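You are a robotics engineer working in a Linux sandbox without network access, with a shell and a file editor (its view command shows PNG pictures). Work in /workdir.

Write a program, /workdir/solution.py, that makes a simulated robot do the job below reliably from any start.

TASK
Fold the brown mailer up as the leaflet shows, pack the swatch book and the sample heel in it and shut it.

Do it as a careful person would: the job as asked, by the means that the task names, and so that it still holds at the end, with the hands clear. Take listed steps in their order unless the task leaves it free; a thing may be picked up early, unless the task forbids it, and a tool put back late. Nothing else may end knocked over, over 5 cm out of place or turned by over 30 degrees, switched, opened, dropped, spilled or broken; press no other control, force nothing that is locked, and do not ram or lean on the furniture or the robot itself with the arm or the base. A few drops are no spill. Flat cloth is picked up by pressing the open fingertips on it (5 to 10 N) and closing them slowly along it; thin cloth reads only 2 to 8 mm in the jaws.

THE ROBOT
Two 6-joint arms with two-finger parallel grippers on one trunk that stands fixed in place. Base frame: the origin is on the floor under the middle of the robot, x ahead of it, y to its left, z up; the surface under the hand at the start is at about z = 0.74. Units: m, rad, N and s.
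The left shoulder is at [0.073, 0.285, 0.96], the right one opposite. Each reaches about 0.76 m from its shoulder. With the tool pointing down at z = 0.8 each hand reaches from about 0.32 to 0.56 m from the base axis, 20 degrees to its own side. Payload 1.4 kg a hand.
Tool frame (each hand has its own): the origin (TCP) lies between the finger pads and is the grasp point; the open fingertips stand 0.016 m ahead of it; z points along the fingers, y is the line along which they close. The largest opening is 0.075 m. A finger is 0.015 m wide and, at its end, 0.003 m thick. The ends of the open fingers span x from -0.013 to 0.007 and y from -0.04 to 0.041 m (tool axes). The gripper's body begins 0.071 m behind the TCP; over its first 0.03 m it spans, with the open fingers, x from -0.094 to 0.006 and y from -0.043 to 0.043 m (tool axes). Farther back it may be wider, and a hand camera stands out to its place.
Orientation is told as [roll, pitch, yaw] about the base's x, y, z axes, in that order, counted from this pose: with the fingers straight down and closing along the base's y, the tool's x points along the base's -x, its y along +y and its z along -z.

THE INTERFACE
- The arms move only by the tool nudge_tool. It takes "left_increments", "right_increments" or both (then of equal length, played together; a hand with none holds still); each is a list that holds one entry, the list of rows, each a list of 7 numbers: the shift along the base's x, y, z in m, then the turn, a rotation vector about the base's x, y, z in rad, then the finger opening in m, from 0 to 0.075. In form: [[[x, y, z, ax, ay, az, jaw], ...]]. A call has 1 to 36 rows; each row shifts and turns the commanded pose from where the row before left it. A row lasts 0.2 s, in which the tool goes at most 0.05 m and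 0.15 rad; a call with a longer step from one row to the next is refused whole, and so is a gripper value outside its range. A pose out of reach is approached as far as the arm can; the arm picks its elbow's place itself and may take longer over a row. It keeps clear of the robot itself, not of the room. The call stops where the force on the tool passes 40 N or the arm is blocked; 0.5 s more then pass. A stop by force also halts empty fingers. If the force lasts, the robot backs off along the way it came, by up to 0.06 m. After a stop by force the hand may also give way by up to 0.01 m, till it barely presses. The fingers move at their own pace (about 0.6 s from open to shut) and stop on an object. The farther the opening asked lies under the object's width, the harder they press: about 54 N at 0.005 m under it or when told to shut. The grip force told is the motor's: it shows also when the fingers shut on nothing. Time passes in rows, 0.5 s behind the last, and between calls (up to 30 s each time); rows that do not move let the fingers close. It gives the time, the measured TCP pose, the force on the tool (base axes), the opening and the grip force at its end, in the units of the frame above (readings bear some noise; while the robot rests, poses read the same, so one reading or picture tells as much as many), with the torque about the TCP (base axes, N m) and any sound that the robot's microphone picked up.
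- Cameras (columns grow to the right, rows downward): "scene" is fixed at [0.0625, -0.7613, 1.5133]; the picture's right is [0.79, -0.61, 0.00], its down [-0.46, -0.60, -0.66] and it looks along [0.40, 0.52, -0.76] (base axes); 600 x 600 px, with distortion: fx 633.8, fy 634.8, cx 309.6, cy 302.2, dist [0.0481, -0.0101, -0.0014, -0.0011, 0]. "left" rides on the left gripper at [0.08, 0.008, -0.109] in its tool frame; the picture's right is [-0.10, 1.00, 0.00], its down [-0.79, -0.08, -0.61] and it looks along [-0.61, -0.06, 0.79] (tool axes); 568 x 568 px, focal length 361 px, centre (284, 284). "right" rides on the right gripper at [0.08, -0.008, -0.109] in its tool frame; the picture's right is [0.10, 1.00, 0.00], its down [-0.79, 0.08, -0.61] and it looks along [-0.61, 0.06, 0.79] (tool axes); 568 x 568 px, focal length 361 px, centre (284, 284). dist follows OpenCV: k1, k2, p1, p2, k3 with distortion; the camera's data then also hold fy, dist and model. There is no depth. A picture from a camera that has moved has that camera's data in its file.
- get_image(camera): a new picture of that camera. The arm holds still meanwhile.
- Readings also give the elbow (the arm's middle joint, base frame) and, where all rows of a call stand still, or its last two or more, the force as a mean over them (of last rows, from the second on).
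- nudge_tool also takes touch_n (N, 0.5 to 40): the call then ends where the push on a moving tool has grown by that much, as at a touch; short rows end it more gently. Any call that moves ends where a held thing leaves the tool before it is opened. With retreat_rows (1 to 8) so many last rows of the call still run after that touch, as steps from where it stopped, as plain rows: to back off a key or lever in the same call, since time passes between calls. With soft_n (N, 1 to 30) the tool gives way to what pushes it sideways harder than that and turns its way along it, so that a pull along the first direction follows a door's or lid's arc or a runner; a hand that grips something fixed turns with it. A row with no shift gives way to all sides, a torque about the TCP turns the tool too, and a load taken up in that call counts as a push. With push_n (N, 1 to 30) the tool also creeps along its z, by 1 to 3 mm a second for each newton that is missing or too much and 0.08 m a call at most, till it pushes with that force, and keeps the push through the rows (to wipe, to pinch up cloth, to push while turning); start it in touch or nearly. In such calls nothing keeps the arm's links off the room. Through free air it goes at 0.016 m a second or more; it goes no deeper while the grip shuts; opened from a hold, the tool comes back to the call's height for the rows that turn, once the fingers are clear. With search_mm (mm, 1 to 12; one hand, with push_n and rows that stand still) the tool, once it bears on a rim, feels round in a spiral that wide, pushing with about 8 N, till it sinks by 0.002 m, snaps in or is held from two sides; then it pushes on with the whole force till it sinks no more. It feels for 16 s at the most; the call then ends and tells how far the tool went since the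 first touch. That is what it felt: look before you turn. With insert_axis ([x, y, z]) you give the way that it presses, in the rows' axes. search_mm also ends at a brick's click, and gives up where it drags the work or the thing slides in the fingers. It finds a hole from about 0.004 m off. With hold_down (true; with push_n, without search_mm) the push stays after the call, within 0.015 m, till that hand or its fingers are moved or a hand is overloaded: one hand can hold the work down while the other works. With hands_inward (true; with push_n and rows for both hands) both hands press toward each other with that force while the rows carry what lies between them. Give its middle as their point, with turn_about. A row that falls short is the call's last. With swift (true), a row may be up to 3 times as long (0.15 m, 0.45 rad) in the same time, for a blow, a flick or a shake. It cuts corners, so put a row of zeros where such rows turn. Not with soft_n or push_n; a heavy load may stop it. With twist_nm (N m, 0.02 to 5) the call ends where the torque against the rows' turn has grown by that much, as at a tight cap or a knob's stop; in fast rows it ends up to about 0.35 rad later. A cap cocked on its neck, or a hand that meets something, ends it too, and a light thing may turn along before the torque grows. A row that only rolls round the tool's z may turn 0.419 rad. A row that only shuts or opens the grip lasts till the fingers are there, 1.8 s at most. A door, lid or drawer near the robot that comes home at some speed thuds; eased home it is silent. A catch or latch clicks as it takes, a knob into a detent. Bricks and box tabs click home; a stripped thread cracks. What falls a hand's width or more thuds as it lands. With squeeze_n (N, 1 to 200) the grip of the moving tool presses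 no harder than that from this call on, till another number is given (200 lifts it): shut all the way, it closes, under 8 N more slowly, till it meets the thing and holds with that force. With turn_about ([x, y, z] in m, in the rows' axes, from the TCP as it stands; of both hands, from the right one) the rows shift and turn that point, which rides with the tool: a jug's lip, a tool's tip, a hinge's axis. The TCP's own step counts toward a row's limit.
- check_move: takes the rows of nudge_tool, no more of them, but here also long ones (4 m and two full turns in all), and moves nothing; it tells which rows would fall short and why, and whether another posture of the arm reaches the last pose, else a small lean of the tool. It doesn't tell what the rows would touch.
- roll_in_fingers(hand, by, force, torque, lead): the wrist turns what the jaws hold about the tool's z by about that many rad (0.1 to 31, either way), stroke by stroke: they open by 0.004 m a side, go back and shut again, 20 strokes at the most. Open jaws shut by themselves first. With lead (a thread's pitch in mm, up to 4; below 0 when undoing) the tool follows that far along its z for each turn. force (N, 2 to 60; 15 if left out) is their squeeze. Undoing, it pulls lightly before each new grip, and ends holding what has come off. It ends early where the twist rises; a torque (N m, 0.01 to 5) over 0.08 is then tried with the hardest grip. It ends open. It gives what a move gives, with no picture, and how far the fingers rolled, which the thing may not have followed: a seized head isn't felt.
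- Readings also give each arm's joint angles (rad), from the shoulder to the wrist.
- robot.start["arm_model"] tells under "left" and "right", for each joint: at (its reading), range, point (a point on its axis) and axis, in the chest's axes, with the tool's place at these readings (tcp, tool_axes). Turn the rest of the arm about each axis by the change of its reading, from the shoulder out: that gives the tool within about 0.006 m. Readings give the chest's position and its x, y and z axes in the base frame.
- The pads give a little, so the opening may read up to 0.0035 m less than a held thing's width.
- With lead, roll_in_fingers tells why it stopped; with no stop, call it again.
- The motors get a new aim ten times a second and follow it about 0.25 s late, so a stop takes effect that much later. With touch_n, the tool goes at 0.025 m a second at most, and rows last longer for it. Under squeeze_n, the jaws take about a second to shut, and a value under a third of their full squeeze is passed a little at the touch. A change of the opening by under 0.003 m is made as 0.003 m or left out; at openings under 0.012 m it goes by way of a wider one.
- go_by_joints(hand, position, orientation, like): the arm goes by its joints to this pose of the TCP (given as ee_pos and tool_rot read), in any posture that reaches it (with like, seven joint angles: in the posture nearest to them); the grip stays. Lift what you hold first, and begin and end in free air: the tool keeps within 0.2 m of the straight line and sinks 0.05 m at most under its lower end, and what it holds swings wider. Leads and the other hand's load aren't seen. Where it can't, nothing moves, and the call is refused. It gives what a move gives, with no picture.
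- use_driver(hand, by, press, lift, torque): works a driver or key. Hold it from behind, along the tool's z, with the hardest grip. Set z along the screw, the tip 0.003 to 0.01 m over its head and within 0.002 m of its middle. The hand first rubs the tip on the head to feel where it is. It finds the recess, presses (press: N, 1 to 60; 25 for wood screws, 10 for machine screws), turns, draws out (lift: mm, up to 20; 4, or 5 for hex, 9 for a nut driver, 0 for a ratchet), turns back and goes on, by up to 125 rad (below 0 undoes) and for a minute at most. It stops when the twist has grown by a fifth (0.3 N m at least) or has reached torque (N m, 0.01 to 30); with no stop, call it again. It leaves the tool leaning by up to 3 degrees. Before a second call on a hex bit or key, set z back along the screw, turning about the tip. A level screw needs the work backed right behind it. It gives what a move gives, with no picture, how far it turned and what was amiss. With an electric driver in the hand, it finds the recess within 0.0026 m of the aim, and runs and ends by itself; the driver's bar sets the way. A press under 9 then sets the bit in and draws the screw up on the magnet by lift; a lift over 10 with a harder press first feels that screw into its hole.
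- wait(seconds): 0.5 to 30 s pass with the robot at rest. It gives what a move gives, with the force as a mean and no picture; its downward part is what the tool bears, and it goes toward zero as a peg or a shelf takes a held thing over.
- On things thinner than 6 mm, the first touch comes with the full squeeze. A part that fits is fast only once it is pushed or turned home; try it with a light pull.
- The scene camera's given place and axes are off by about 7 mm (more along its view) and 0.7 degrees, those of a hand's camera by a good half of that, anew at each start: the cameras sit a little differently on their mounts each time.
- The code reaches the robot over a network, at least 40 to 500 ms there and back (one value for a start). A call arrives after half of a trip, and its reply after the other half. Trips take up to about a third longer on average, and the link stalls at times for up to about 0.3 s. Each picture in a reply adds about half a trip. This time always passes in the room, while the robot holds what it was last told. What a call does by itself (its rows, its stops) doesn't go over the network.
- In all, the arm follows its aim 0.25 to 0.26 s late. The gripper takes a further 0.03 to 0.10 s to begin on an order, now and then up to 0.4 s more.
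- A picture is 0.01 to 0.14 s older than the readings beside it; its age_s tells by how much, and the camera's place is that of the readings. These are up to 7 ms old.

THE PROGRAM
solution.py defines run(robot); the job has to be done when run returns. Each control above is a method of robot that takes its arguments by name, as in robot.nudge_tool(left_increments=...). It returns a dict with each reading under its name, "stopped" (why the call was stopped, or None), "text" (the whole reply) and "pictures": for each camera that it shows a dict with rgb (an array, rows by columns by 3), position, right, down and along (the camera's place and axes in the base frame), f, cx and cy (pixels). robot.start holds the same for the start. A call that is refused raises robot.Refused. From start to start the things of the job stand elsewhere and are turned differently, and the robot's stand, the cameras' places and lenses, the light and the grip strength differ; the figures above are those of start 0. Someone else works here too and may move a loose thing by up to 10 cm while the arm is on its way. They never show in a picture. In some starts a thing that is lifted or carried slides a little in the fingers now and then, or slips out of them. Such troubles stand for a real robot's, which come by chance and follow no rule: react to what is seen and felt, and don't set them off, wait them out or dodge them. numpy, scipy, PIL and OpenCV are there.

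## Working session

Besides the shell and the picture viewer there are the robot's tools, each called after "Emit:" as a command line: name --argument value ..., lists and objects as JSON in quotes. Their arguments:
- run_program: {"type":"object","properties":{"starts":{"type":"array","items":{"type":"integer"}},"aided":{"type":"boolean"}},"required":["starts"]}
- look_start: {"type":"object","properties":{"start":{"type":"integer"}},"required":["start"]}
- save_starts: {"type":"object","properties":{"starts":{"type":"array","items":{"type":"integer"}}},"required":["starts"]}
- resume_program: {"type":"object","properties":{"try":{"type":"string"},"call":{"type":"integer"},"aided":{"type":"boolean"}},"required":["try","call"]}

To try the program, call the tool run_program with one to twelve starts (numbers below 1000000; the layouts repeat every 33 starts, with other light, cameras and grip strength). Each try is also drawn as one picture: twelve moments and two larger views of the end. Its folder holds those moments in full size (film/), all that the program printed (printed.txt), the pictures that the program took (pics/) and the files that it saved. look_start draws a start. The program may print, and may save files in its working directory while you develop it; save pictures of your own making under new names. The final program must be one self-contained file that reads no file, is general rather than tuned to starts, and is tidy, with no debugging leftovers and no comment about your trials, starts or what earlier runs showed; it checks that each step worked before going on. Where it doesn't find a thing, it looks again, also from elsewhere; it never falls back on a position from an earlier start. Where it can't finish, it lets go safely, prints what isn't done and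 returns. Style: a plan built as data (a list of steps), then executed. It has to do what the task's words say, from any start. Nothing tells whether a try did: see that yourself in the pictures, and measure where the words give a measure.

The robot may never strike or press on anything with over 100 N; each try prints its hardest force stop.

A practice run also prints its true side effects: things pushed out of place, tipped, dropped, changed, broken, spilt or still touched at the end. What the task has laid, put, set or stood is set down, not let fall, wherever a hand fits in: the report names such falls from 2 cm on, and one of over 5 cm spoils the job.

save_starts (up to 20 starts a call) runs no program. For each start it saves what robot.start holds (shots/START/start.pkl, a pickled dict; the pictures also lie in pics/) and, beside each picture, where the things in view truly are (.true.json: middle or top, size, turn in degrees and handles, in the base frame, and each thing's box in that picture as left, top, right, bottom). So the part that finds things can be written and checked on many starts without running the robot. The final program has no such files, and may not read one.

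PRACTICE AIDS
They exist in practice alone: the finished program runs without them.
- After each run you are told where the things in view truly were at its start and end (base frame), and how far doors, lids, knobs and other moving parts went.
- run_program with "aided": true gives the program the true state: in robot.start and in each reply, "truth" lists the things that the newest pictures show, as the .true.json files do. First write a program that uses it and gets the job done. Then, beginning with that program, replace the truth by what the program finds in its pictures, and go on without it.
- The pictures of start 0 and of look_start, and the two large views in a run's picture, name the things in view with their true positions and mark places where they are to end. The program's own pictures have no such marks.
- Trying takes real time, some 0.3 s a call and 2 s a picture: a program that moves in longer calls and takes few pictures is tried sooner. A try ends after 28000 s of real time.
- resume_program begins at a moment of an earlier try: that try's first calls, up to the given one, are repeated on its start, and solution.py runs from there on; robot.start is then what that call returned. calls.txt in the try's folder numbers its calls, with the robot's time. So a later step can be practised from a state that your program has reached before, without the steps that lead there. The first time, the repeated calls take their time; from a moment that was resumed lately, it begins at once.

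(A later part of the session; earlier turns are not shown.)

```bash
cd /workdir; wc -l src/*.py; cat src/p5.py
```

```text
  280 src/p1.py
  305 src/p2.py
  111 src/p3.py
  161 src/p4.py
  221 src/p5.py
  345 src/p6.py
  157 src/p7.py
 1580 total
# ---------------------------------------------------------------------------------- making room

# Each view is (spin of the camera, its place on the arm's own side).
BLANK_VIEWS = ((130, (380, 60, 330)), (120, (470, 310, 240)), (100, (280, 330, 310)), (90, (400, 150, 240)),
               (-20, (280, 260, 230)), (-50, (270, -50, 240)), (-60, (360, -40, 240)), (-70, (290, 40, 240)))
# Each view is (the camera's place on the arm's own side, how far ahead on the table it looks).
TABLE_VIEWS = (((215, 200, 340), 240), ((310, 200, 335), 290), ((280, 340, 340), 300), ((210, 470, 340), 250))


def stand_aside(job, *names):
    hands = [job.hand(name, ZERO) for name in names]
    job.body.swing({hand.arm: [hand.key((270, 450, 250), attitude(90))] for hand in hands}, hold=1)


def table_views(job, arm):
    return [job.view_from(arm, 0, (x, y, z), (x + ahead, arm.side * y, 0)) for (x, y, z), ahead in TABLE_VIEWS]


def mailer_view(job, arm):
    return job.view_from(arm, 90, (min(job.pose[0], 465) - 70, 160, 350), placed(ZERO, job.pose))


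def survey(job):
    """Finds the flat blank, calibrates the arms and cameras on it and maps the table."""
    stand_aside(job, *job.arms)
    before = job.view("scene")
    watch(job, *job.arms)
    pose = search_pose([before] + job.views(), {}, np.array([400.0, -60, 0]), 240, 180)
    stand_aside(job, "right")
    shots, others = {}, {}
    for name, arm in job.arms.items():
        shots[arm] = [job.view_from(arm, *view, placed((60, 0, 0), pose)) for view in BLANK_VIEWS]
        others[arm] = table_views(job, arm)
        stand_aside(job, name)
    scene = job.view("scene")
    watch(job, *job.arms)
    if apart(*[search_pose([view], {}, pose, 120, 40) for view in (before, scene)]) > 20:
        raise Trouble("the blank has been moved meanwhile")
    job.pose, misfits = calibrate(shots, search_pose(sum(shots.values(), [])[::3], {}, pose, 120, 40))
    if np.sum(misfits > 12) > 4:
        raise Trouble("the views of the blank don't agree")
    locate_camera(scene, job.pose)
    job.scene_camera, views = (scene.eye, scene.axes), [scene]
    for arm in shots:
        for view in shots[arm] + others[arm]:
            view.eye, view.axes = arm.true_camera(*view.as_read)
            views.append(view)
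    job.note_free(views)
    for outline in by_panel(panel_corners(job.pose, {})):
        job.note_covered(outline[:len(outline) // 2])
    for thing in (BOOK, HEEL):
        find(job, thing, sum(others.values(), []))


def surveyed(job):
    return len(job.places) == 2


def find(job, thing, views):
    """Notes where a thing lies; where these views don't show it, the hands look over the table."""
    def view_sets():
        yield views
        for arm in sorted(job.arms.values(), key=lambda arm: -arm.side * last[1]):
            watch(job, *job.arms)
            more = table_views(job, arm) + [mailer_view(job, arm)]
            watch(job, arm.name)
            yield from [more] + [[view] for view in more]

    last = job.places.get(thing, ZERO)
    size, share = (5, 0.85) if thing in job.places else (17, 0.45)
    room = cv2.blur(job.free.astype(float), (size, size)) > share
    for some in filter(None, view_sets()):
        place = sighting(thing, some, room, last)
        if place is not None:
            job.places[thing] = place
            job.note_covered(placed(thing.outline(5), place))
            return
    raise Trouble(f"the {thing.name} is nowhere to be seen")


WIDEST_GRASP = 66


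def grasp(hand, height, jaw=0, lean=30, u=0):
    return hand.key((u, 0, 7 + height), attitude(90 - lean, 90, 90), jaw=jaw)


def best_grasp(job, thing, leans):
    """The hand, turned as the thing is, and the first of these leans with which it can be taken."""
    place = job.places[thing]
    turns = (0, 180) if thing.length > WIDEST_GRASP else (0, 90, 180, 270)
    hands = {turn: job.hand("left" if place[1] > 0 else "right", place + (0, 0, turn)) for turn in turns}
    turns = sorted(turns, key=lambda turn: abs(grasp(hands[turn], 0).joints[5]) + turn % 180 / 150)
    for lean, hand in product(leans, map(hands.get, turns)):
        if all(job.body.allows(hand.arm, grasp(hand, height, 75, lean, -10)) for height in (0, 80)):
            return hand, lean
    return None


def straddle(job, name, pose, lean):
    """Lowers open fingers round a thing, and tries a little aside when one comes down on its top."""
    for aside in (0, 6, -6, 11, -11):
        hand = job.hand(name, (*placed(aside * Y, pose)[:2], pose[2]))
        hand.follow(grasp(hand, 30, 75, lean), grasp(hand, 0, 75, lean))
        if hand.tip()[2] < Thing.HEIGHT - 4:
            return hand
        hand.move(grasp(hand, 30, 75, lean), hold=0)
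    raise Trouble("the fingers don't get down to the table")


def pick_up(job, thing, leans):
    """Takes a thing by its sides and lifts it a little; gives the hand and its lean."""
    for _ in range(5):
        place, choice = job.places[thing], best_grasp(job, thing, leans)
        if not choice:
            raise Trouble(f"the {thing.name} is out of reach")
        hand, lean = choice
        hand.swing(grasp(hand, 80, 75, lean))
        hand.move(grasp(hand, 45, 75, lean), step=20)
        find(job, thing, [job.view(hand.arm.name)])
        shift = job.places[thing] - place
        if np.hypot(*shift[:2]) < 15 and abs(wrapped(shift[2], 180)) < 20 and not hand.arm.watching:
            hand = straddle(job, hand.arm.name, hand.pose + (*shift[:2], wrapped(shift[2], 180)), lean)
            hand.move(grasp(hand, 0, 0, lean), hold=4, squeeze_n=25)
            hand.move(grasp(hand, 15, 0, lean))
            check_held(hand, thing)
            return hand, lean
        watch(job, *job.arms)
    raise Trouble(f"the {thing.name} doesn't stay where it is")


def check_held(hand, thing):
    if not thing.width - 8 < hand.arm.gap < min(thing.length + 6, WIDEST_GRASP + 4):
        raise Trouble(f"the {thing.name} isn't in the fingers")


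def open_a_little(hand, key):
    opened = key._replace(jaw=hand.arm.gap + 10)
    hand.move(opened, hold=3, squeeze_n=200)
    return opened


def beyond_work(place):
    """How far a place lies outside the room that the blank and the hands need."""
    return np.hypot(0.8 * max(place[0] - 400, 0), place[1]) - 345


def out_of_the_way(job, thing):
    return beyond_work(job.places[thing]) > 0


def free_spot(job, thing, arm, lean):
    """A place on the table, out of the way, where an arm can lay a thing and take it again."""
    def blocked(spot, *margins):
        return sum(job.blocked(placed(thing.outline(margin), spot)) for margin in margins)

    spots = grid(np.arange(370, 680, 20), arm.side * np.arange(280, 540, 20), [arm.side * 20]).reshape(-1, 3)
    spots = [spot for spot in spots if beyond_work(spot) > 12 and not blocked(spot, -20, -14)
             and all(arm.leeway(grasp(job.hand(arm.name, spot), 40, 0, way)) > 0.25 for way in (lean, 30))]
    if not spots:
        raise Trouble(f"there is no room for the {thing.name}")
    return min(spots, key=lambda spot: np.hypot(spot[0] - 430, abs(spot[1]) - 430) + 100 * blocked(spot, 0, 20, 40))


def set_aside(job, thing):
    hand, lean = pick_up(job, thing, (15, 0, 30, 45, -15))
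    hand = job.hand(hand.arm.name, free_spot(job, thing, hand.arm, lean))
    hand.move(grasp(hand, 15, 0, lean), step=25)
    check_held(hand, thing)
    hand.move(grasp(hand, 0, 0, lean), step=8, hold=2)
    hand.leave(open_a_little(hand, grasp(hand, 0, 0, lean)), distance=90)
    job.places[thing] = hand.pose
    find(job, thing, [job.view(hand.arm.name)])
    watch(job, hand.arm.name)


def roomy_pose(job, wanted):
    """The pose nearest to the wanted one at which the table has room for what lies flat of the mailer."""
    flat = 1.05 * FOOTPRINT[FOOTPRINT[:, 0] < (400 if job.angles["back"] < 20 else 230)]

    def cost(pose):
        points = placed(flat, pose)
        return 10 * job.blocked(points[points[:, 0] > pose[0] - 105]) + np.hypot(*(pose - wanted)[:2] * (1, 2))

    return min(wanted + grid(np.arange(-70, 31, 10), np.arange(-45, 46, 15), [0]).reshape(-1, 3), key=cost)


def lies_at(job, wanted):
    return apart(job.pose, roomy_pose(job, wanted)) < 15


def dragging(job, arm, start, way, part, height, force):
    """The key of a fingertip that drags the card, at a part of the way."""
    hand, ahead = job.hand(arm.name, start + part * way), job.hand(arm.name, start + (part + 0.01) * way)
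    askew = abs(wrapped(job.pose[2] - start[2], 180)) > 25
    tip = np.array([-15 if job.angles["back"] > 20 else 0, 115 if askew else 135, CARD + height])
    outward = (hand.place(tip) - arm.base) * (1, 1, 0)
    lean = np.interp(np.linalg.norm(outward), (260, 420, 620), (0.15, 0.35, 0.85))
    camera_side = np.interp(outward[0], (200, 360), (1.2, 0)) * arm.side * Y - unit(outward)
    directions = np.array([lean * unit(outward) - 0.1 * arm.side * Y - Z, camera_side]) @ hand.axes
    friction = 0.55 * (part > 0) * unit(ahead.place(tip) - hand.place(tip)) @ hand.axes
    return hand.key(tip, directions, force * (friction - Z))


def slide(job, wanted):
    """Slides and turns the mailer under two fingertips, a stretch at a time."""
    def keys(*stations):
        return {arm: [dragging(job, arm, start, way, *station) for station in stations] for arm in job.arms.values()}

    for _ in range(6):
        if lies_at(job, wanted):
            return
        turn = np.clip(wrapped(wanted[2] - job.pose[2]), -40, 40)
        start, way = np.r_[job.pose[:2], -turn / 2], roomy_pose(job, (*wanted[:2], job.pose[2] + turn)) - job.pose
        job.body.swing(keys((0, 90, 0), (0, 25, 0)))
        job.body.move(keys((0, 0, 0), (0, 0, 12)), step=7)
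        job.body.move(keys(*[(part, 0, 12) for part in np.linspace(0.01, 1.1, 5)]))
        job.body.move(keys((1.1, 0, 0), (1.1, 90, 0)), step=20, hold=0)
        watch(job, *job.arms)
        job.pose = job.pose + way
        job.look()
```

```bash
cd /workdir; cat src/p6.py; cat src/p7.py
```

```text
# ------------------------------------------------------------------------------------- folding
# A crease springs back to about 0.57 of the angle it was bent to, so all are bent well past it.

def pry_up(job, hand, u, hinge, length, rise):
    """Pushes on a flat side panel's edge and lifts it by rise, so that it stays a little raised."""
    def edge(angle, push=0, lift=0, out=0, height=0):
        slope = max(angle / 2, angle - 22)
        tip = (u, hinge + length * cos(angle) + 3 + out, length * sin(angle) + height)
        return hand.key(tip, attitude(95), (0, -push * cos(slope), lift - push * sin(slope)))

    def braced(*braces):
        return [job.hold.key(job.holder, brace=brace) for brace in braces]

    hand.swing(edge(0, out=20, height=80), edge(0, out=20, height=25))
    hand.move(edge(0, out=20), edge(0, 0, -2.5, out=20), step=8)
    job.body.move({hand.arm: [edge(0, 0, -2.5), edge(0, 12, -2.5)], job.holder.arm: braced(0, 5)}, step=5)
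    for angle, push in ((20, 12), (30, 11), (38, 10), (45, 10), (52, 10), (58, 10)):
        hand.move(edge(angle, push, 1), step=3, hold=0)
        if hand.tip()[2] > rise or hand.tip()[1] < hinge + 15:
            break
    job.body.wait(1.5)
    job.body.move({hand.arm: [edge(35, out=2), edge(20, out=24), edge(20, out=24, height=50)],
                   job.holder.arm: braced(0)}, hold=0)


def under_lid(hand, angle, force=0, w=80):
    return hand.push(on_panel("back", (204, w, -5), back=angle), attitude(18, 22, -6), force)


def on_wing(hand, slant, jaw=0, force=0, offset=ZERO, **angles):
    """The key that holds the lid's wing; a front angle tilts all else up from the front wall."""
    frames = panel_frames(ZERO, angles)
    (tilt, pivot), (turn, shift) = frames["front"], frames["left_wing"]
    tip = turn @ (198, 128, CARD / 2) + shift - pivot
    directions = np.array([(sin(slant), -cos(slant), 0), -X]) @ turn.T
    return hand.key(tip @ tilt + offset, directions @ tilt, force * frames["lid"][0][:, 2] @ tilt, jaw)


def break_crease(job, hand, wall, most, rest, force):
    """Takes the raised wing as a handle and swings the card up about a wall's crease."""
    def at(angle, jaw=0, force=0, offset=ZERO, **angles):
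        slant, wing = blend(angle, ((0, -20, 38), (80, -39, 25)))
        return on_wing(hand, slant, jaw, force, offset, **{wall: angle, "left_wing": wing, **angles})

    wing = max(job.angles[hand.arm.name + "_wing"], 20)
    outside = np.array([0, 40 * cos(wing - 20), 3 + 40 * sin(wing - 20)])
    high, low, *way_in = [at(0, 45, 0, offset, left_wing=max(wing, 38))
                          for offset in (outside + 85 * Z, outside + 22 * Z, outside, 3 * Z)]
    hand.swing(high, low)
    hand.move(*way_in, step=8)
    hand.move(at(0, 15), at(0), hold=3, squeeze_n=200)
    check_pinched(hand, "lid wing")
    hand.move(*[at(angle, 0, force, lid=6) for angle in np.linspace(10, most, 8)], step=16, hold=8)
    hand.move(*map(at, np.linspace(most - 10, rest, 4)), step=25)
    hand.move(at(rest, 30), hold=2)
    hand.leave(at(rest, 30))
    change_hold(job, None)


def fold_front(job, hand):
    def at(u, z, forward=0, up=0, w=48):
        return hand.key((u, w, z), attitude(48, -8, 70), (forward, 0, up))

    hand.swing(at(-135, 90, w=130), at(-142, 35, w=70))
    hand.move(at(-143, 8))
    hand.move(at(-129, 6, 2, 0.5), at(-119, 22, 4, 1), at(-102, 37, 5, 1), at(-69, 44, 6), at(-46, 40, 5, -3),
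              at(-35, 32, 4.7, -5.2), hold=8)
    hand.move(at(-46, 40, 1), at(-65, 44), at(-95, 44), at(-105, 100, w=100), step=20, hold=0)


# The back wall's angle, the finger's spot on it or the lid, the finger's attitude and its force.
BACK_SWEEP = ((45, 208, 76, (18, 16, -6), 2), (65, 204, 72, (18, 8, -6), 2), (85, 199, 70, (18, 5, -6), 2),
              (100, 192, 70, (20, 8, -8), 2.3), (114, 184, 72, (22, 12, -5), 2.5), (128, 164, 70, (30, 12, 12), 3),
              (136, 136, 62, (42, 0, 45), 5), (140, 111, 52, (52, -12, 80), 8), (146, 110, 52, (52, -12, 80), 12))


def fold_back(job, hand):
    def keys(rows, share):
        return [hand.push(on_panel("back", (u, w, -3.5), back=angle), attitude(*way), share * force)
                for angle, u, w, way, force in rows]

    below = job.angles["back"] - 12
    hand.swing(under_lid(hand, below + 25, w=230), under_lid(hand, below, w=190))
    hand.move(under_lid(hand, below), *keys(BACK_SWEEP, 1), step=14)
    for _ in range(3):
        hand.move(*keys(BACK_SWEEP[-1:], 1), hold=24)
    hand.move(*keys(BACK_SWEEP[-2:2:-1], 0.3), under_lid(hand, 80), under_lid(hand, 78, w=200), step=15, hold=0)


# The ear's angle and the finger's attitude there.
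EAR_ATTITUDES = {"front": ((0, 52, 0, 85), (60, 50, 12, 80), (110, 45, 18, 45), (150, 42, 14, 10)),
                 "back": ((-30, 35, 2, 0), (60, 37, 35, 0), (150, 37, 44, 0))}


def fold_ear(job, hand, wall):
    def behind(angle, force=0, gap=3.5):
        ear = f"left_{wall}_ear"
        spot = (81 if wall == "back" else -81, 137, -gap)
        contact = on_panel(ear, spot, **{wall: 85, ear: angle})
        return hand.push(contact, attitude(*blend(angle, EAR_ATTITUDES[wall])), force)

    if wall == "front":
        hand.enter(behind(0, gap=43), 90)
        hand.move(hand.arm.backed(behind(0, gap=43), 8), behind(0, gap=20), step=15)
    else:
        way_round = [hand.key(tip, attitude(35, 12)) for tip in ((125, 215, 70), (135, 165, 30), (135, 130, 17))]
        hand.swing(way_round[0])
        hand.move(*way_round[1:], behind(-30, gap=13), behind(-30, 2.5), behind(-15, 2.5), step=15)
    hand.move(*[behind(angle, 2.3) for angle in (0, 15, 30, 45, 60, 81, 102, 123, 146)])
    job.body.wait(6)
    hand.leave(behind(125), behind(100), behind(80, gap=10), distance=90)


def on_flap(hand, flap=0, jaw=0, lid=0, back=90):
    tip, _ = on_panel("flap", (273, 64, CARD / 2), back=back, lid=lid, flap=flap)
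    return hand.key(tip, attitude(22, 0, 90, max(back - 90 + lid + flap, 0)), jaw=jaw)


def pinch_flap(job, hand):
    angles = {name: job.angles[name] for name in ("back", "lid", "flap")}
    hand.enter(on_flap(hand, jaw=60, **angles))
    hand.move(on_flap(hand, jaw=60, **angles), step=20)
    hand.move(on_flap(hand, jaw=15, **angles), on_flap(hand, **angles), hold=3)
    check_pinched(hand, "tuck flap")


def right_back_wall(job, hand):
    """Sets the back wall upright, with the lid as a handle."""
    pinch_flap(job, hand)
    hand.move(on_flap(hand, back=92, lid=5), hold=4)
    hand.move(on_flap(hand, back=88), hold=3)
    hand.move(on_flap(hand, back=88, jaw=40), hold=2)
    hand.leave(on_flap(hand, back=88, jaw=40))


def bend_wing_back(job, hand):
    """Gets the lid's wing out of the side wall's way."""
    def before(angle, force=0, gap=4, w=126):
        contact = on_panel("left_wing", (184, w, CARD + gap), back=90 - force, lid=-2 * force, left_wing=angle)
        return hand.push(contact, attitude(35, 42), -force)

    start = job.angles[hand.arm.name + "_wing"]
    hand.enter(before(start, gap=20))
    hand.move(before(start, gap=20), before(min(start, 0), 2), before(-25, 3), before(-55, 3.5), hold=10)
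    hand.leave(before(-25), before(0, gap=15))


# The angles of the two creases at the wall's top, the finger's spot on the inner wall, and the
# forces on the outer and inner walls. Pushing close to the creases makes the outer one give first.
ROLL_SWEEP = ((0, 26, 12, 0, 2), (12, 40, 12, 0, 7), (20, 50, 12, 0, 10), (40, 55, 13, 0, 11), (65, 55, 14, 1, 10),
              (75, 55, 20, 2, 6))


def roll_side_wall(job, hand):
    """Raises the outer wall, rolls the inner one over the ears and presses its tabs home."""
    def on_inner(outer, top, inner, along, gap):
        return on_panel("left_inner", (-15, 173 + along, -gap), left_outer=outer, left_top=top, left_inner=inner)

    def raising(angle, force=2.5):
        jaw, slope, yaw = blend(angle, ((0, 0, 33, 0), (20, 0, 33, 7), (90, 40, 28, 33)))
        tip, way = on_inner(angle, 0, 26, 40, 3.5)
        directions = attitude(slope, yaw)
        return hand.key(tip + np.cross(*directions) * jaw / 2, directions, jaw=jaw, loads=[(tip, force * way)])

    def rolling(top, inner, along, outer_force, inner_force, outer=90, gap=0.5):
        first, first_way = on_panel("left_outer", (-15, 151, -gap), left_outer=outer)
        second, second_way = on_inner(outer, top, inner, along, gap)
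        first[1] = max(first[1], second[1] + 0.5 * (second[2] - first[2]))
        pointing = cos(35) * unit(np.cross(X, second - first)) + sin(35) * X
        key = hand.span([(first, outer_force * first_way), (second, inner_force * second_way)], pointing, -X)
        return {hand.arm: [key], job.holder.arm: [job.hold.key(job.holder, brace=-0.5 * inner_force * second_way[1])]}

    def astride(u, z, jaw, force=0, pull=0, lean=46):
        tip, directions = np.array([u, min(106 - jaw / 2, 100), z]), attitude(90 - lean, 90, 90)
        return hand.key(tip, directions, jaw=jaw, loads=[(tip - 80 * directions[0], -force * Z), (tip, pull * Y)])

    if job.angles[hand.arm.name + "_top"] + job.angles[hand.arm.name + "_inner"] > 65:
        [key] = rolling(55, 55, 13, 0, 0, min(job.angles[hand.arm.name + "_outer"], 90), 14)[hand.arm]
        hand.enter(key)
        hand.move(key)
    else:
        hand.swing(hand.key((-15, 275, 90), attitude(40)), hand.key((-15, 262, 25), attitude(35)))
        hand.move(hand.key((-15, 247, 5), attitude(33)), hand.key((-15, 217, 5), attitude(33)), raising(0, 1))
        hand.move(*map(raising, range(15, 91, 15)))
        for further in (0, 7, 14):
            for row in np.add(ROLL_SWEEP[:3], (0, 0, further, 0, 0)):
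                job.body.move(rolling(*row), step=10, hold=2)
            if hand.tip()[1] < 103:
                break
    for row in ROLL_SWEEP[3:]:
        job.body.move(rolling(*row), step=10, hold=2)
    job.body.heard = ""
    hand.move(astride(-5, 42, 36, 2, lean=35), astride(32, 30, 44, 1), astride(36, 12, 44, 2), step=6)
    hand.move(*[astride(36, 12, jaw, 1) for jaw in (38, 32, 26, 20, 14)], hold=0)
    # The palm presses the wall down, while an outward pull keeps the tabs over their slots.
    # The jolt of their going home can stop the arm.
    for forces in ((20, 5), (23, 8), (26, 3), (28, 10)):
        with suppress(Trouble):
            hand.move(astride(36, 12, 14), astride(36, 12, 0), hold=6)
            hand.move(astride(36, 12, 0, *forces), step=8, hold=4)
            hand.move(astride(36, 12, 12.5, *forces), hold=6)
        if "click" in job.body.heard:
            job.home.add(hand.arm.name + "_inner")
            break
    hand.move(astride(28, 14, 14), astride(28, 24, 30), astride(-30, 95, 30), step=15, hold=0)
    hand.swing(hand.key((-60, 230, 150), attitude(70, 30), jaw=30))
    if "click" not in job.body.heard:
        raise Trouble("the side wall's tabs haven't clicked home")


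# ------------------------------------------------------------------------- packing and shutting

def pack(job, thing, v):
    if not best_grasp(job, thing, [30]):
        set_aside(job, thing)
    hand, _ = pick_up(job, thing, [30])
    name, side = hand.arm.name, hand.arm.side

    def over(v):
        return job.hand(name, (*placed((0, v, 0), job.pose)[:2], job.pose[2]))

    hand.move(grasp(over(side * 240), 15, u=-45), step=25)
    job.look()
    hand.move(grasp(over(side * 190), 85, u=-45), grasp(over(v), 85, u=-20), grasp(over(v), 75), step=25)
    check_held(hand, thing)
    hand.move(grasp(over(v), 28), step=15, hold=0)
    hand.move(grasp(over(v), 2), step=8, hold=2)
    jaw = open_a_little(hand, grasp(over(v), 2)).jaw
    hand.move(grasp(over(v), 33, jaw, u=-8), grasp(over(v), 105, jaw, u=-30), step=20)
    find(job, thing, [mailer_view(job, hand.arm)])
    watch(job, name)


def packed(job, thing, v):
    u, v, _ = placed(thing.outline(-10), job.places[thing] - job.pose * (1, 1, 0)).dot(heading(job.pose[2])).T
    return np.all(np.abs(u) < 62) and np.all(np.abs(v) < 96)


def fold_flap(job, hand):
    """Pinches the tuck flap at the top of the upright lid and twists it over."""
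    pinch_flap(job, hand)
    hand.move(*[on_flap(hand, angle) for angle in np.linspace(job.angles["flap"], 90, 7)],
              on_flap(hand, 102, lid=-10), step=30, hold=20)
    hand.move(on_flap(hand, 80), on_flap(hand, 58), step=30)
    hand.move(on_flap(hand, 58, 30), hold=2)
    hand.leave(on_flap(hand, 58, 30), distance=90)


def crease_wing(job, hand):
    """Twists the wing forward, since a push on it would rather bend the lid."""
    def pinch(angle, jaw=0, lid=0):
        return on_wing(hand, -35, jaw, back=90, lid=lid, left_wing=angle)

    start, lid = np.clip(job.angles[hand.arm.name + "_wing"], 5, 40), job.angles["back"] + job.angles["lid"] - 90
    hand.enter(pinch(start, 50, lid))
    hand.move(pinch(start, 50, lid), step=20)
    hand.move(pinch(start, 15, lid), pinch(start, 0, lid), hold=3)
    check_pinched(hand, "lid wing")
    hand.move(*map(pinch, np.linspace(start + 15, 100, 7)), step=30, hold=8)
    hand.move(pinch(80), pinch(60), step=30)
    hand.move(pinch(60, 30), hold=2)
    hand.leave(pinch(60, 30))


def fold_wing(job, hand):
    def behind(angle, force=0, gap=3.5):
        bend = force * cos(angle)
        contact = on_panel("left_wing", (183, 132, -gap), back=90 + 0.3 * bend, lid=2 * bend, left_wing=angle)
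        return hand.push(contact, attitude(30, 16 + angle / 40), force)

    if job.angles[hand.arm.name + "_wing"] < 45:
        crease_wing(job, hand)
    hand.enter(behind(30, gap=20))
    hand.move(behind(30, gap=20), behind(45, gap=8), step=20, hold=0)
    hand.follow(*[behind(angle, 2.5) for angle in (60, 80, 100, 125, 149)])
    job.body.wait(6)
    hand.leave(behind(125), behind(100), behind(80, gap=10), distance=90)
    watch(job, hand.arm.name)
    return [job.view_from(hand.arm, 130, (job.pose[0] - 30, 50, 390), hand.place((64, 65, 100)))]


def draw_near(job, grip):
    change_hold(job, grip)
    change_hold(job, None)
    job.look()


def is_near(job, grip):
    return apart(job.pose, (grip.x, job.pose[1], 0)) < 25


class Backstop(namedtuple("Backstop", "arm")):
    """A finger on the table behind the back wall."""

    WAY = ((70, 190, 90), (88, 130, 45), (88, 25, 25), (77, 25, 8), (77, 25, 2))

    def take(self, job):
        hand = approach(job, self.arm, lambda hand: hand.key(self.WAY[0], attitude(33, 20)), 60)
        keys = [hand.key(tip, attitude(33)) for tip in self.WAY]
        hand.move(*keys[:3], step=25, hold=0)
        hand.move(*keys[3:], hand.key(self.WAY[-1], attitude(33), -8 * Z), step=10)
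        return hand

    def release(self, hand):
        hand.leave(*[hand.key(tip, attitude(33)) for tip in reversed(self.WAY)])


# The lid's and the flap's angles, the fingers' forces on them, the finger's spot on the flap and
# how far the lid bends away from the other finger.
TUCK_SWEEP = ((0, 57, 0, 1.5, 46, 10), (8, 63, 0, 2, 46, 10), (14, 75, 0, 2.8, 45, 8), (18, 90, 0, 3.5, 44, 6),
              (24, 103, 1, 4.2, 42, 3), (32, 112, 2, 4.6, 41, 2.5), (42, 115, 2.2, 4.6, 40, 2.5),
              (52, 115, 2.2, 4.6, 39, 2.5), (61, 114, 2.2, 4.8, 36, 2.5), (69, 112, 2.2, 5, 32, 2.5))


def tuck_lid(job, hand):
    """With one finger on the lid and one on the flap, swings the lid down and steers the flap inside."""
    def astride(lid, flap, lid_force, flap_force, along, lid_gap, flap_gap=2):
        angles, pointing = dict(back=90, lid=lid, flap=flap), attitude(28, min(0.15 * lid, 9))[0]
        first, first_way = on_panel("lid", (np.interp(flap, (60, 110), (233, 224)), 45, -lid_gap), **angles)
        second, second_way = on_panel("flap", (251.5 + along, 45, -flap_gap), **angles)
        skew = Y * ((second - first) @ pointing) / pointing[1] / 2
        loads = [(first + skew, lid_force * first_way), (second - skew, flap_force * second_way)]
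        return hand.span(loads, pointing, first_way + second_way)

    lid, flap = np.clip(job.angles["lid"], 0, 45), np.clip(job.angles["flap"] - 5, 55, 80)
    hand.enter(astride(lid, flap, 0, 0, 44, 10, 9), 90)
    hand.move(astride(lid, flap, 0, 0, 44, 10, 9), step=15)
    hand.follow(*[astride(*np.maximum(row, (lid - 8, flap, 0, 0, 0, 0))) for row in TUCK_SWEEP])
    hand.move(astride(73, 103, 3, 0, 24, 2.5, 9), astride(76, 100, 3, 0, 20, 2.5, 20), step=8, hold=0)
    hand.follow(*[astride(lid, 176 - lid, 3, 0, 96 - lid, 2.5, 20) for lid in (77, 79, 81)])
    job.body.wait(2)
    hand.leave(astride(70, 90, 0, 0, 5, 20, 25), astride(55, 90, 0, 0, 5, 20, 25), distance=90)


def press_lid(job, hand):
    def on_lid(angle, force=0, gap=0.5):
        return hand.push(on_panel("lid", (227, 0, -gap), back=90, lid=angle), attitude(73), force)

    start = min(job.angles["lid"], 75)
    hand.swing(on_lid(start, gap=70), on_lid(start, gap=30))
    hand.move(on_lid(start, gap=5), on_lid(77, 3), on_lid(84, 4), on_lid(90, 5), on_lid(90, 9), step=8)
    job.body.wait(5)
    if hand.tip()[2] < 72:
        job.home.add("lid")
    hand.move(on_lid(90), on_lid(85, gap=80), hold=0)
# ---------------------------------------------------------------------------------------- plan

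TRIES = 6
PARTLY = (0, 0.3, 0.6)


class Chore(namedtuple("Chore", "name action check arguments", defaults=[()])):
    """A step that has both hands to itself."""

    def done(self, job):
        return self.check(job, *self.arguments)

    def do(self, job):
        change_hold(job, None)
        self.action(job, *self.arguments)

    def review(self, job):
        if surveyed(job):
            job.look()
        for thing in job.places.keys() & self.arguments:
            find(job, thing, [])


class Fold(namedtuple("Fold", "name hold arm action creases arguments", defaults=[()])):
    """A step in which one hand folds while the other holds; creases gives (least, usual, most) angles."""

    def done(self, job):
        return all(least <= job.angles[name] <= most for name, (least, _, most) in self.creases.items())

    def do(self, job):
        change_hold(job, self.hold)
        job.look()
        more_views = self.action(job, job.hand(self.arm), *self.arguments)
        watch(job, self.arm)
        self.review(job, [1], more_views)

    def review(self, job, shares=PARTLY, more_views=None):
        job.look({name: usual for name, (_, usual, _) in self.creases.items()}, shares, more_views)


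class Lock(Fold):
    """A fold that also has to be heard or felt to go home."""

    def is_home(self, job):
        return not job.home.isdisjoint(self.creases)

    def done(self, job):
        return self.is_home(job) and super().done(job)

    def do(self, job):
        job.home -= self.creases.keys()
        super().do(job)

    def review(self, job, shares=PARTLY, more_views=None):
        super().review(job, [1] if self.is_home(job) else shares, more_views)


def ear_steps(side, hold):
    return [Fold(f"turn the {side} {wall} ear in", hold, side, fold_ear, {f"{side}_{wall}_ear": (65, 88, 130)}, [wall])
            for wall in ("front", "back")]


def side_wall_steps(side, hold):
    return [
        Fold(f"pry the {side} inner wall up", hold, side, pry_up, {f"{side}_inner": (15, 24, 180)}, (-12, 173, 61, 49)),
        Lock(f"roll the {side} side wall over", hold, side, roll_side_wall,
             {f"{side}_outer": (70, 90, 130), f"{side}_top": (0, 90, 180), f"{side}_inner": (0, 90, 180)}),
    ]


def wing_step(side, hold):
    return Fold(f"fold the {side} lid wing", hold, side, fold_wing, {f"{side}_wing": (78, 86, 120)})


# Each stage is a list of steps. When one fails, its stage is gone through again for what isn't done.
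PLAN = [
    [Chore("find the mailer, the swatch book and the sample heel", survey, surveyed),
     Chore("set the swatch book aside", set_aside, out_of_the_way, [BOOK]),
     Chore("set the sample heel aside", set_aside, out_of_the_way, [HEEL])],

    [Chore("slide the blank within reach of both hands", slide, lies_at, [(385, -10, -30)]),
     Fold("pry the right lid wing up", Press("left", (175, 30), (48, 60, 60), 24), "right", pry_up,
          {"right_wing": (16, 26, 90)}, (198, 92.6, 53.3, 35)),
     Fold("break the front wall's crease", Press("left", (-85, 30), (61, 0, 77), 24), "right", break_crease,
          {"front": (12, 22, 110)}, ("front", 62, 16, 2)),
     Fold("break the back wall's crease", Press("left", (0, 62), (59, 0, 90), 22), "right", break_crease,
          {"back": (28, 40, 110)}, ("back", 78, 38, 3))],

    [Chore("turn the mailer square to the robot", slide, lies_at, [(400, 0, 0)]),
     Fold("fold the front wall up", Press("left", (15, 15), (55,), 24), "right", fold_front, {"front": (50, 72, 110)}),
     Fold("fold the back wall up", Press("left", (-15, 156), (50, 5), 24), "right", fold_back,
          {"back": (80, 95, 110), "left_back_ear": (-70, -33, 20), "right_back_ear": (-70, -33, 20)})],

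    [*ear_steps("right", Grip("left", 412, 85, 20, 61)),
     *ear_steps("left", Grip("right", 412, 85, 20, 61)),
     Fold("set the back wall upright", Grip("right", 412, 85, 20, 61), "left", right_back_wall, {"back": (85, 88, 91)}),
     *side_wall_steps("left", Grip("right", 465, 87, 20, 61))],

    [Fold("bend the right lid wing back", Grip("left", 465, 90, 20, 61), "right", bend_wing_back,
          {"right_wing": (-60, -10, -1)}),
     *side_wall_steps("right", Grip("left", 465, 90, 20, 61))],

    [Chore("pack the sample heel", pack, packed, [HEEL, -30]),
     Chore("pack the swatch book", pack, packed, [BOOK, 37])],

    [Fold("fold the tuck flap", Grip("left", 465, 90, 42, 48), "right", fold_flap, {"flap": (42, 55, 110)}),
     wing_step("right", Grip("left", 465, 90, 42, 48)),
     wing_step("left", Grip("right", 465, 90, 42, 48))],

    [Chore("draw the mailer nearer", draw_near, is_near, [Grip("right", 415, 90, 42, 48)])],

    [Fold("tuck the wings and the flap in", Backstop("left"), "right", tuck_lid,
          {"lid": (62, 72, 100), "flap": (80, 102, 130)}),
     Lock("press the lid shut", None, "right", press_lid, {"lid": (86, 90, 100), "flap": (75, 90, 130)})],
]


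def attempt(step, job):
    """Does a step unless it is done; gives what stood in the way if it isn't seen to be done then."""
    problem = "it didn't come out right"
    try:
        if not step.done(job):
            step.do(job)
    except Trouble as trouble:
        problem = str(trouble)
        let_go(job)
        with suppress(Trouble):
            step.review(job)
    return None if step.done(job) else problem


def carry_out(stage, job):
    """Gives the step of a stage that keeps failing and what stands in its way, or None."""
    failures = Counter()
    while True:
        for step in stage:
            problem = attempt(step, job)
            if problem:
                break
        else:
            return None
        failures[step.name] += 1
        if failures[step.name] == TRIES:
            return step, problem


def run(robot):
    job, steps = Job(robot), sum(PLAN, [])
    for stage in PLAN:
        failure = carry_out(stage, job)
        if failure:
            step, problem = failure
            let_go(job)
            print(f"Could not {step.name}: {problem}.")
            print("Not done:", "; ".join(later.name for later in steps[steps.index(step):]))
            return
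    print("The mailer is folded, packed and shut.")
```

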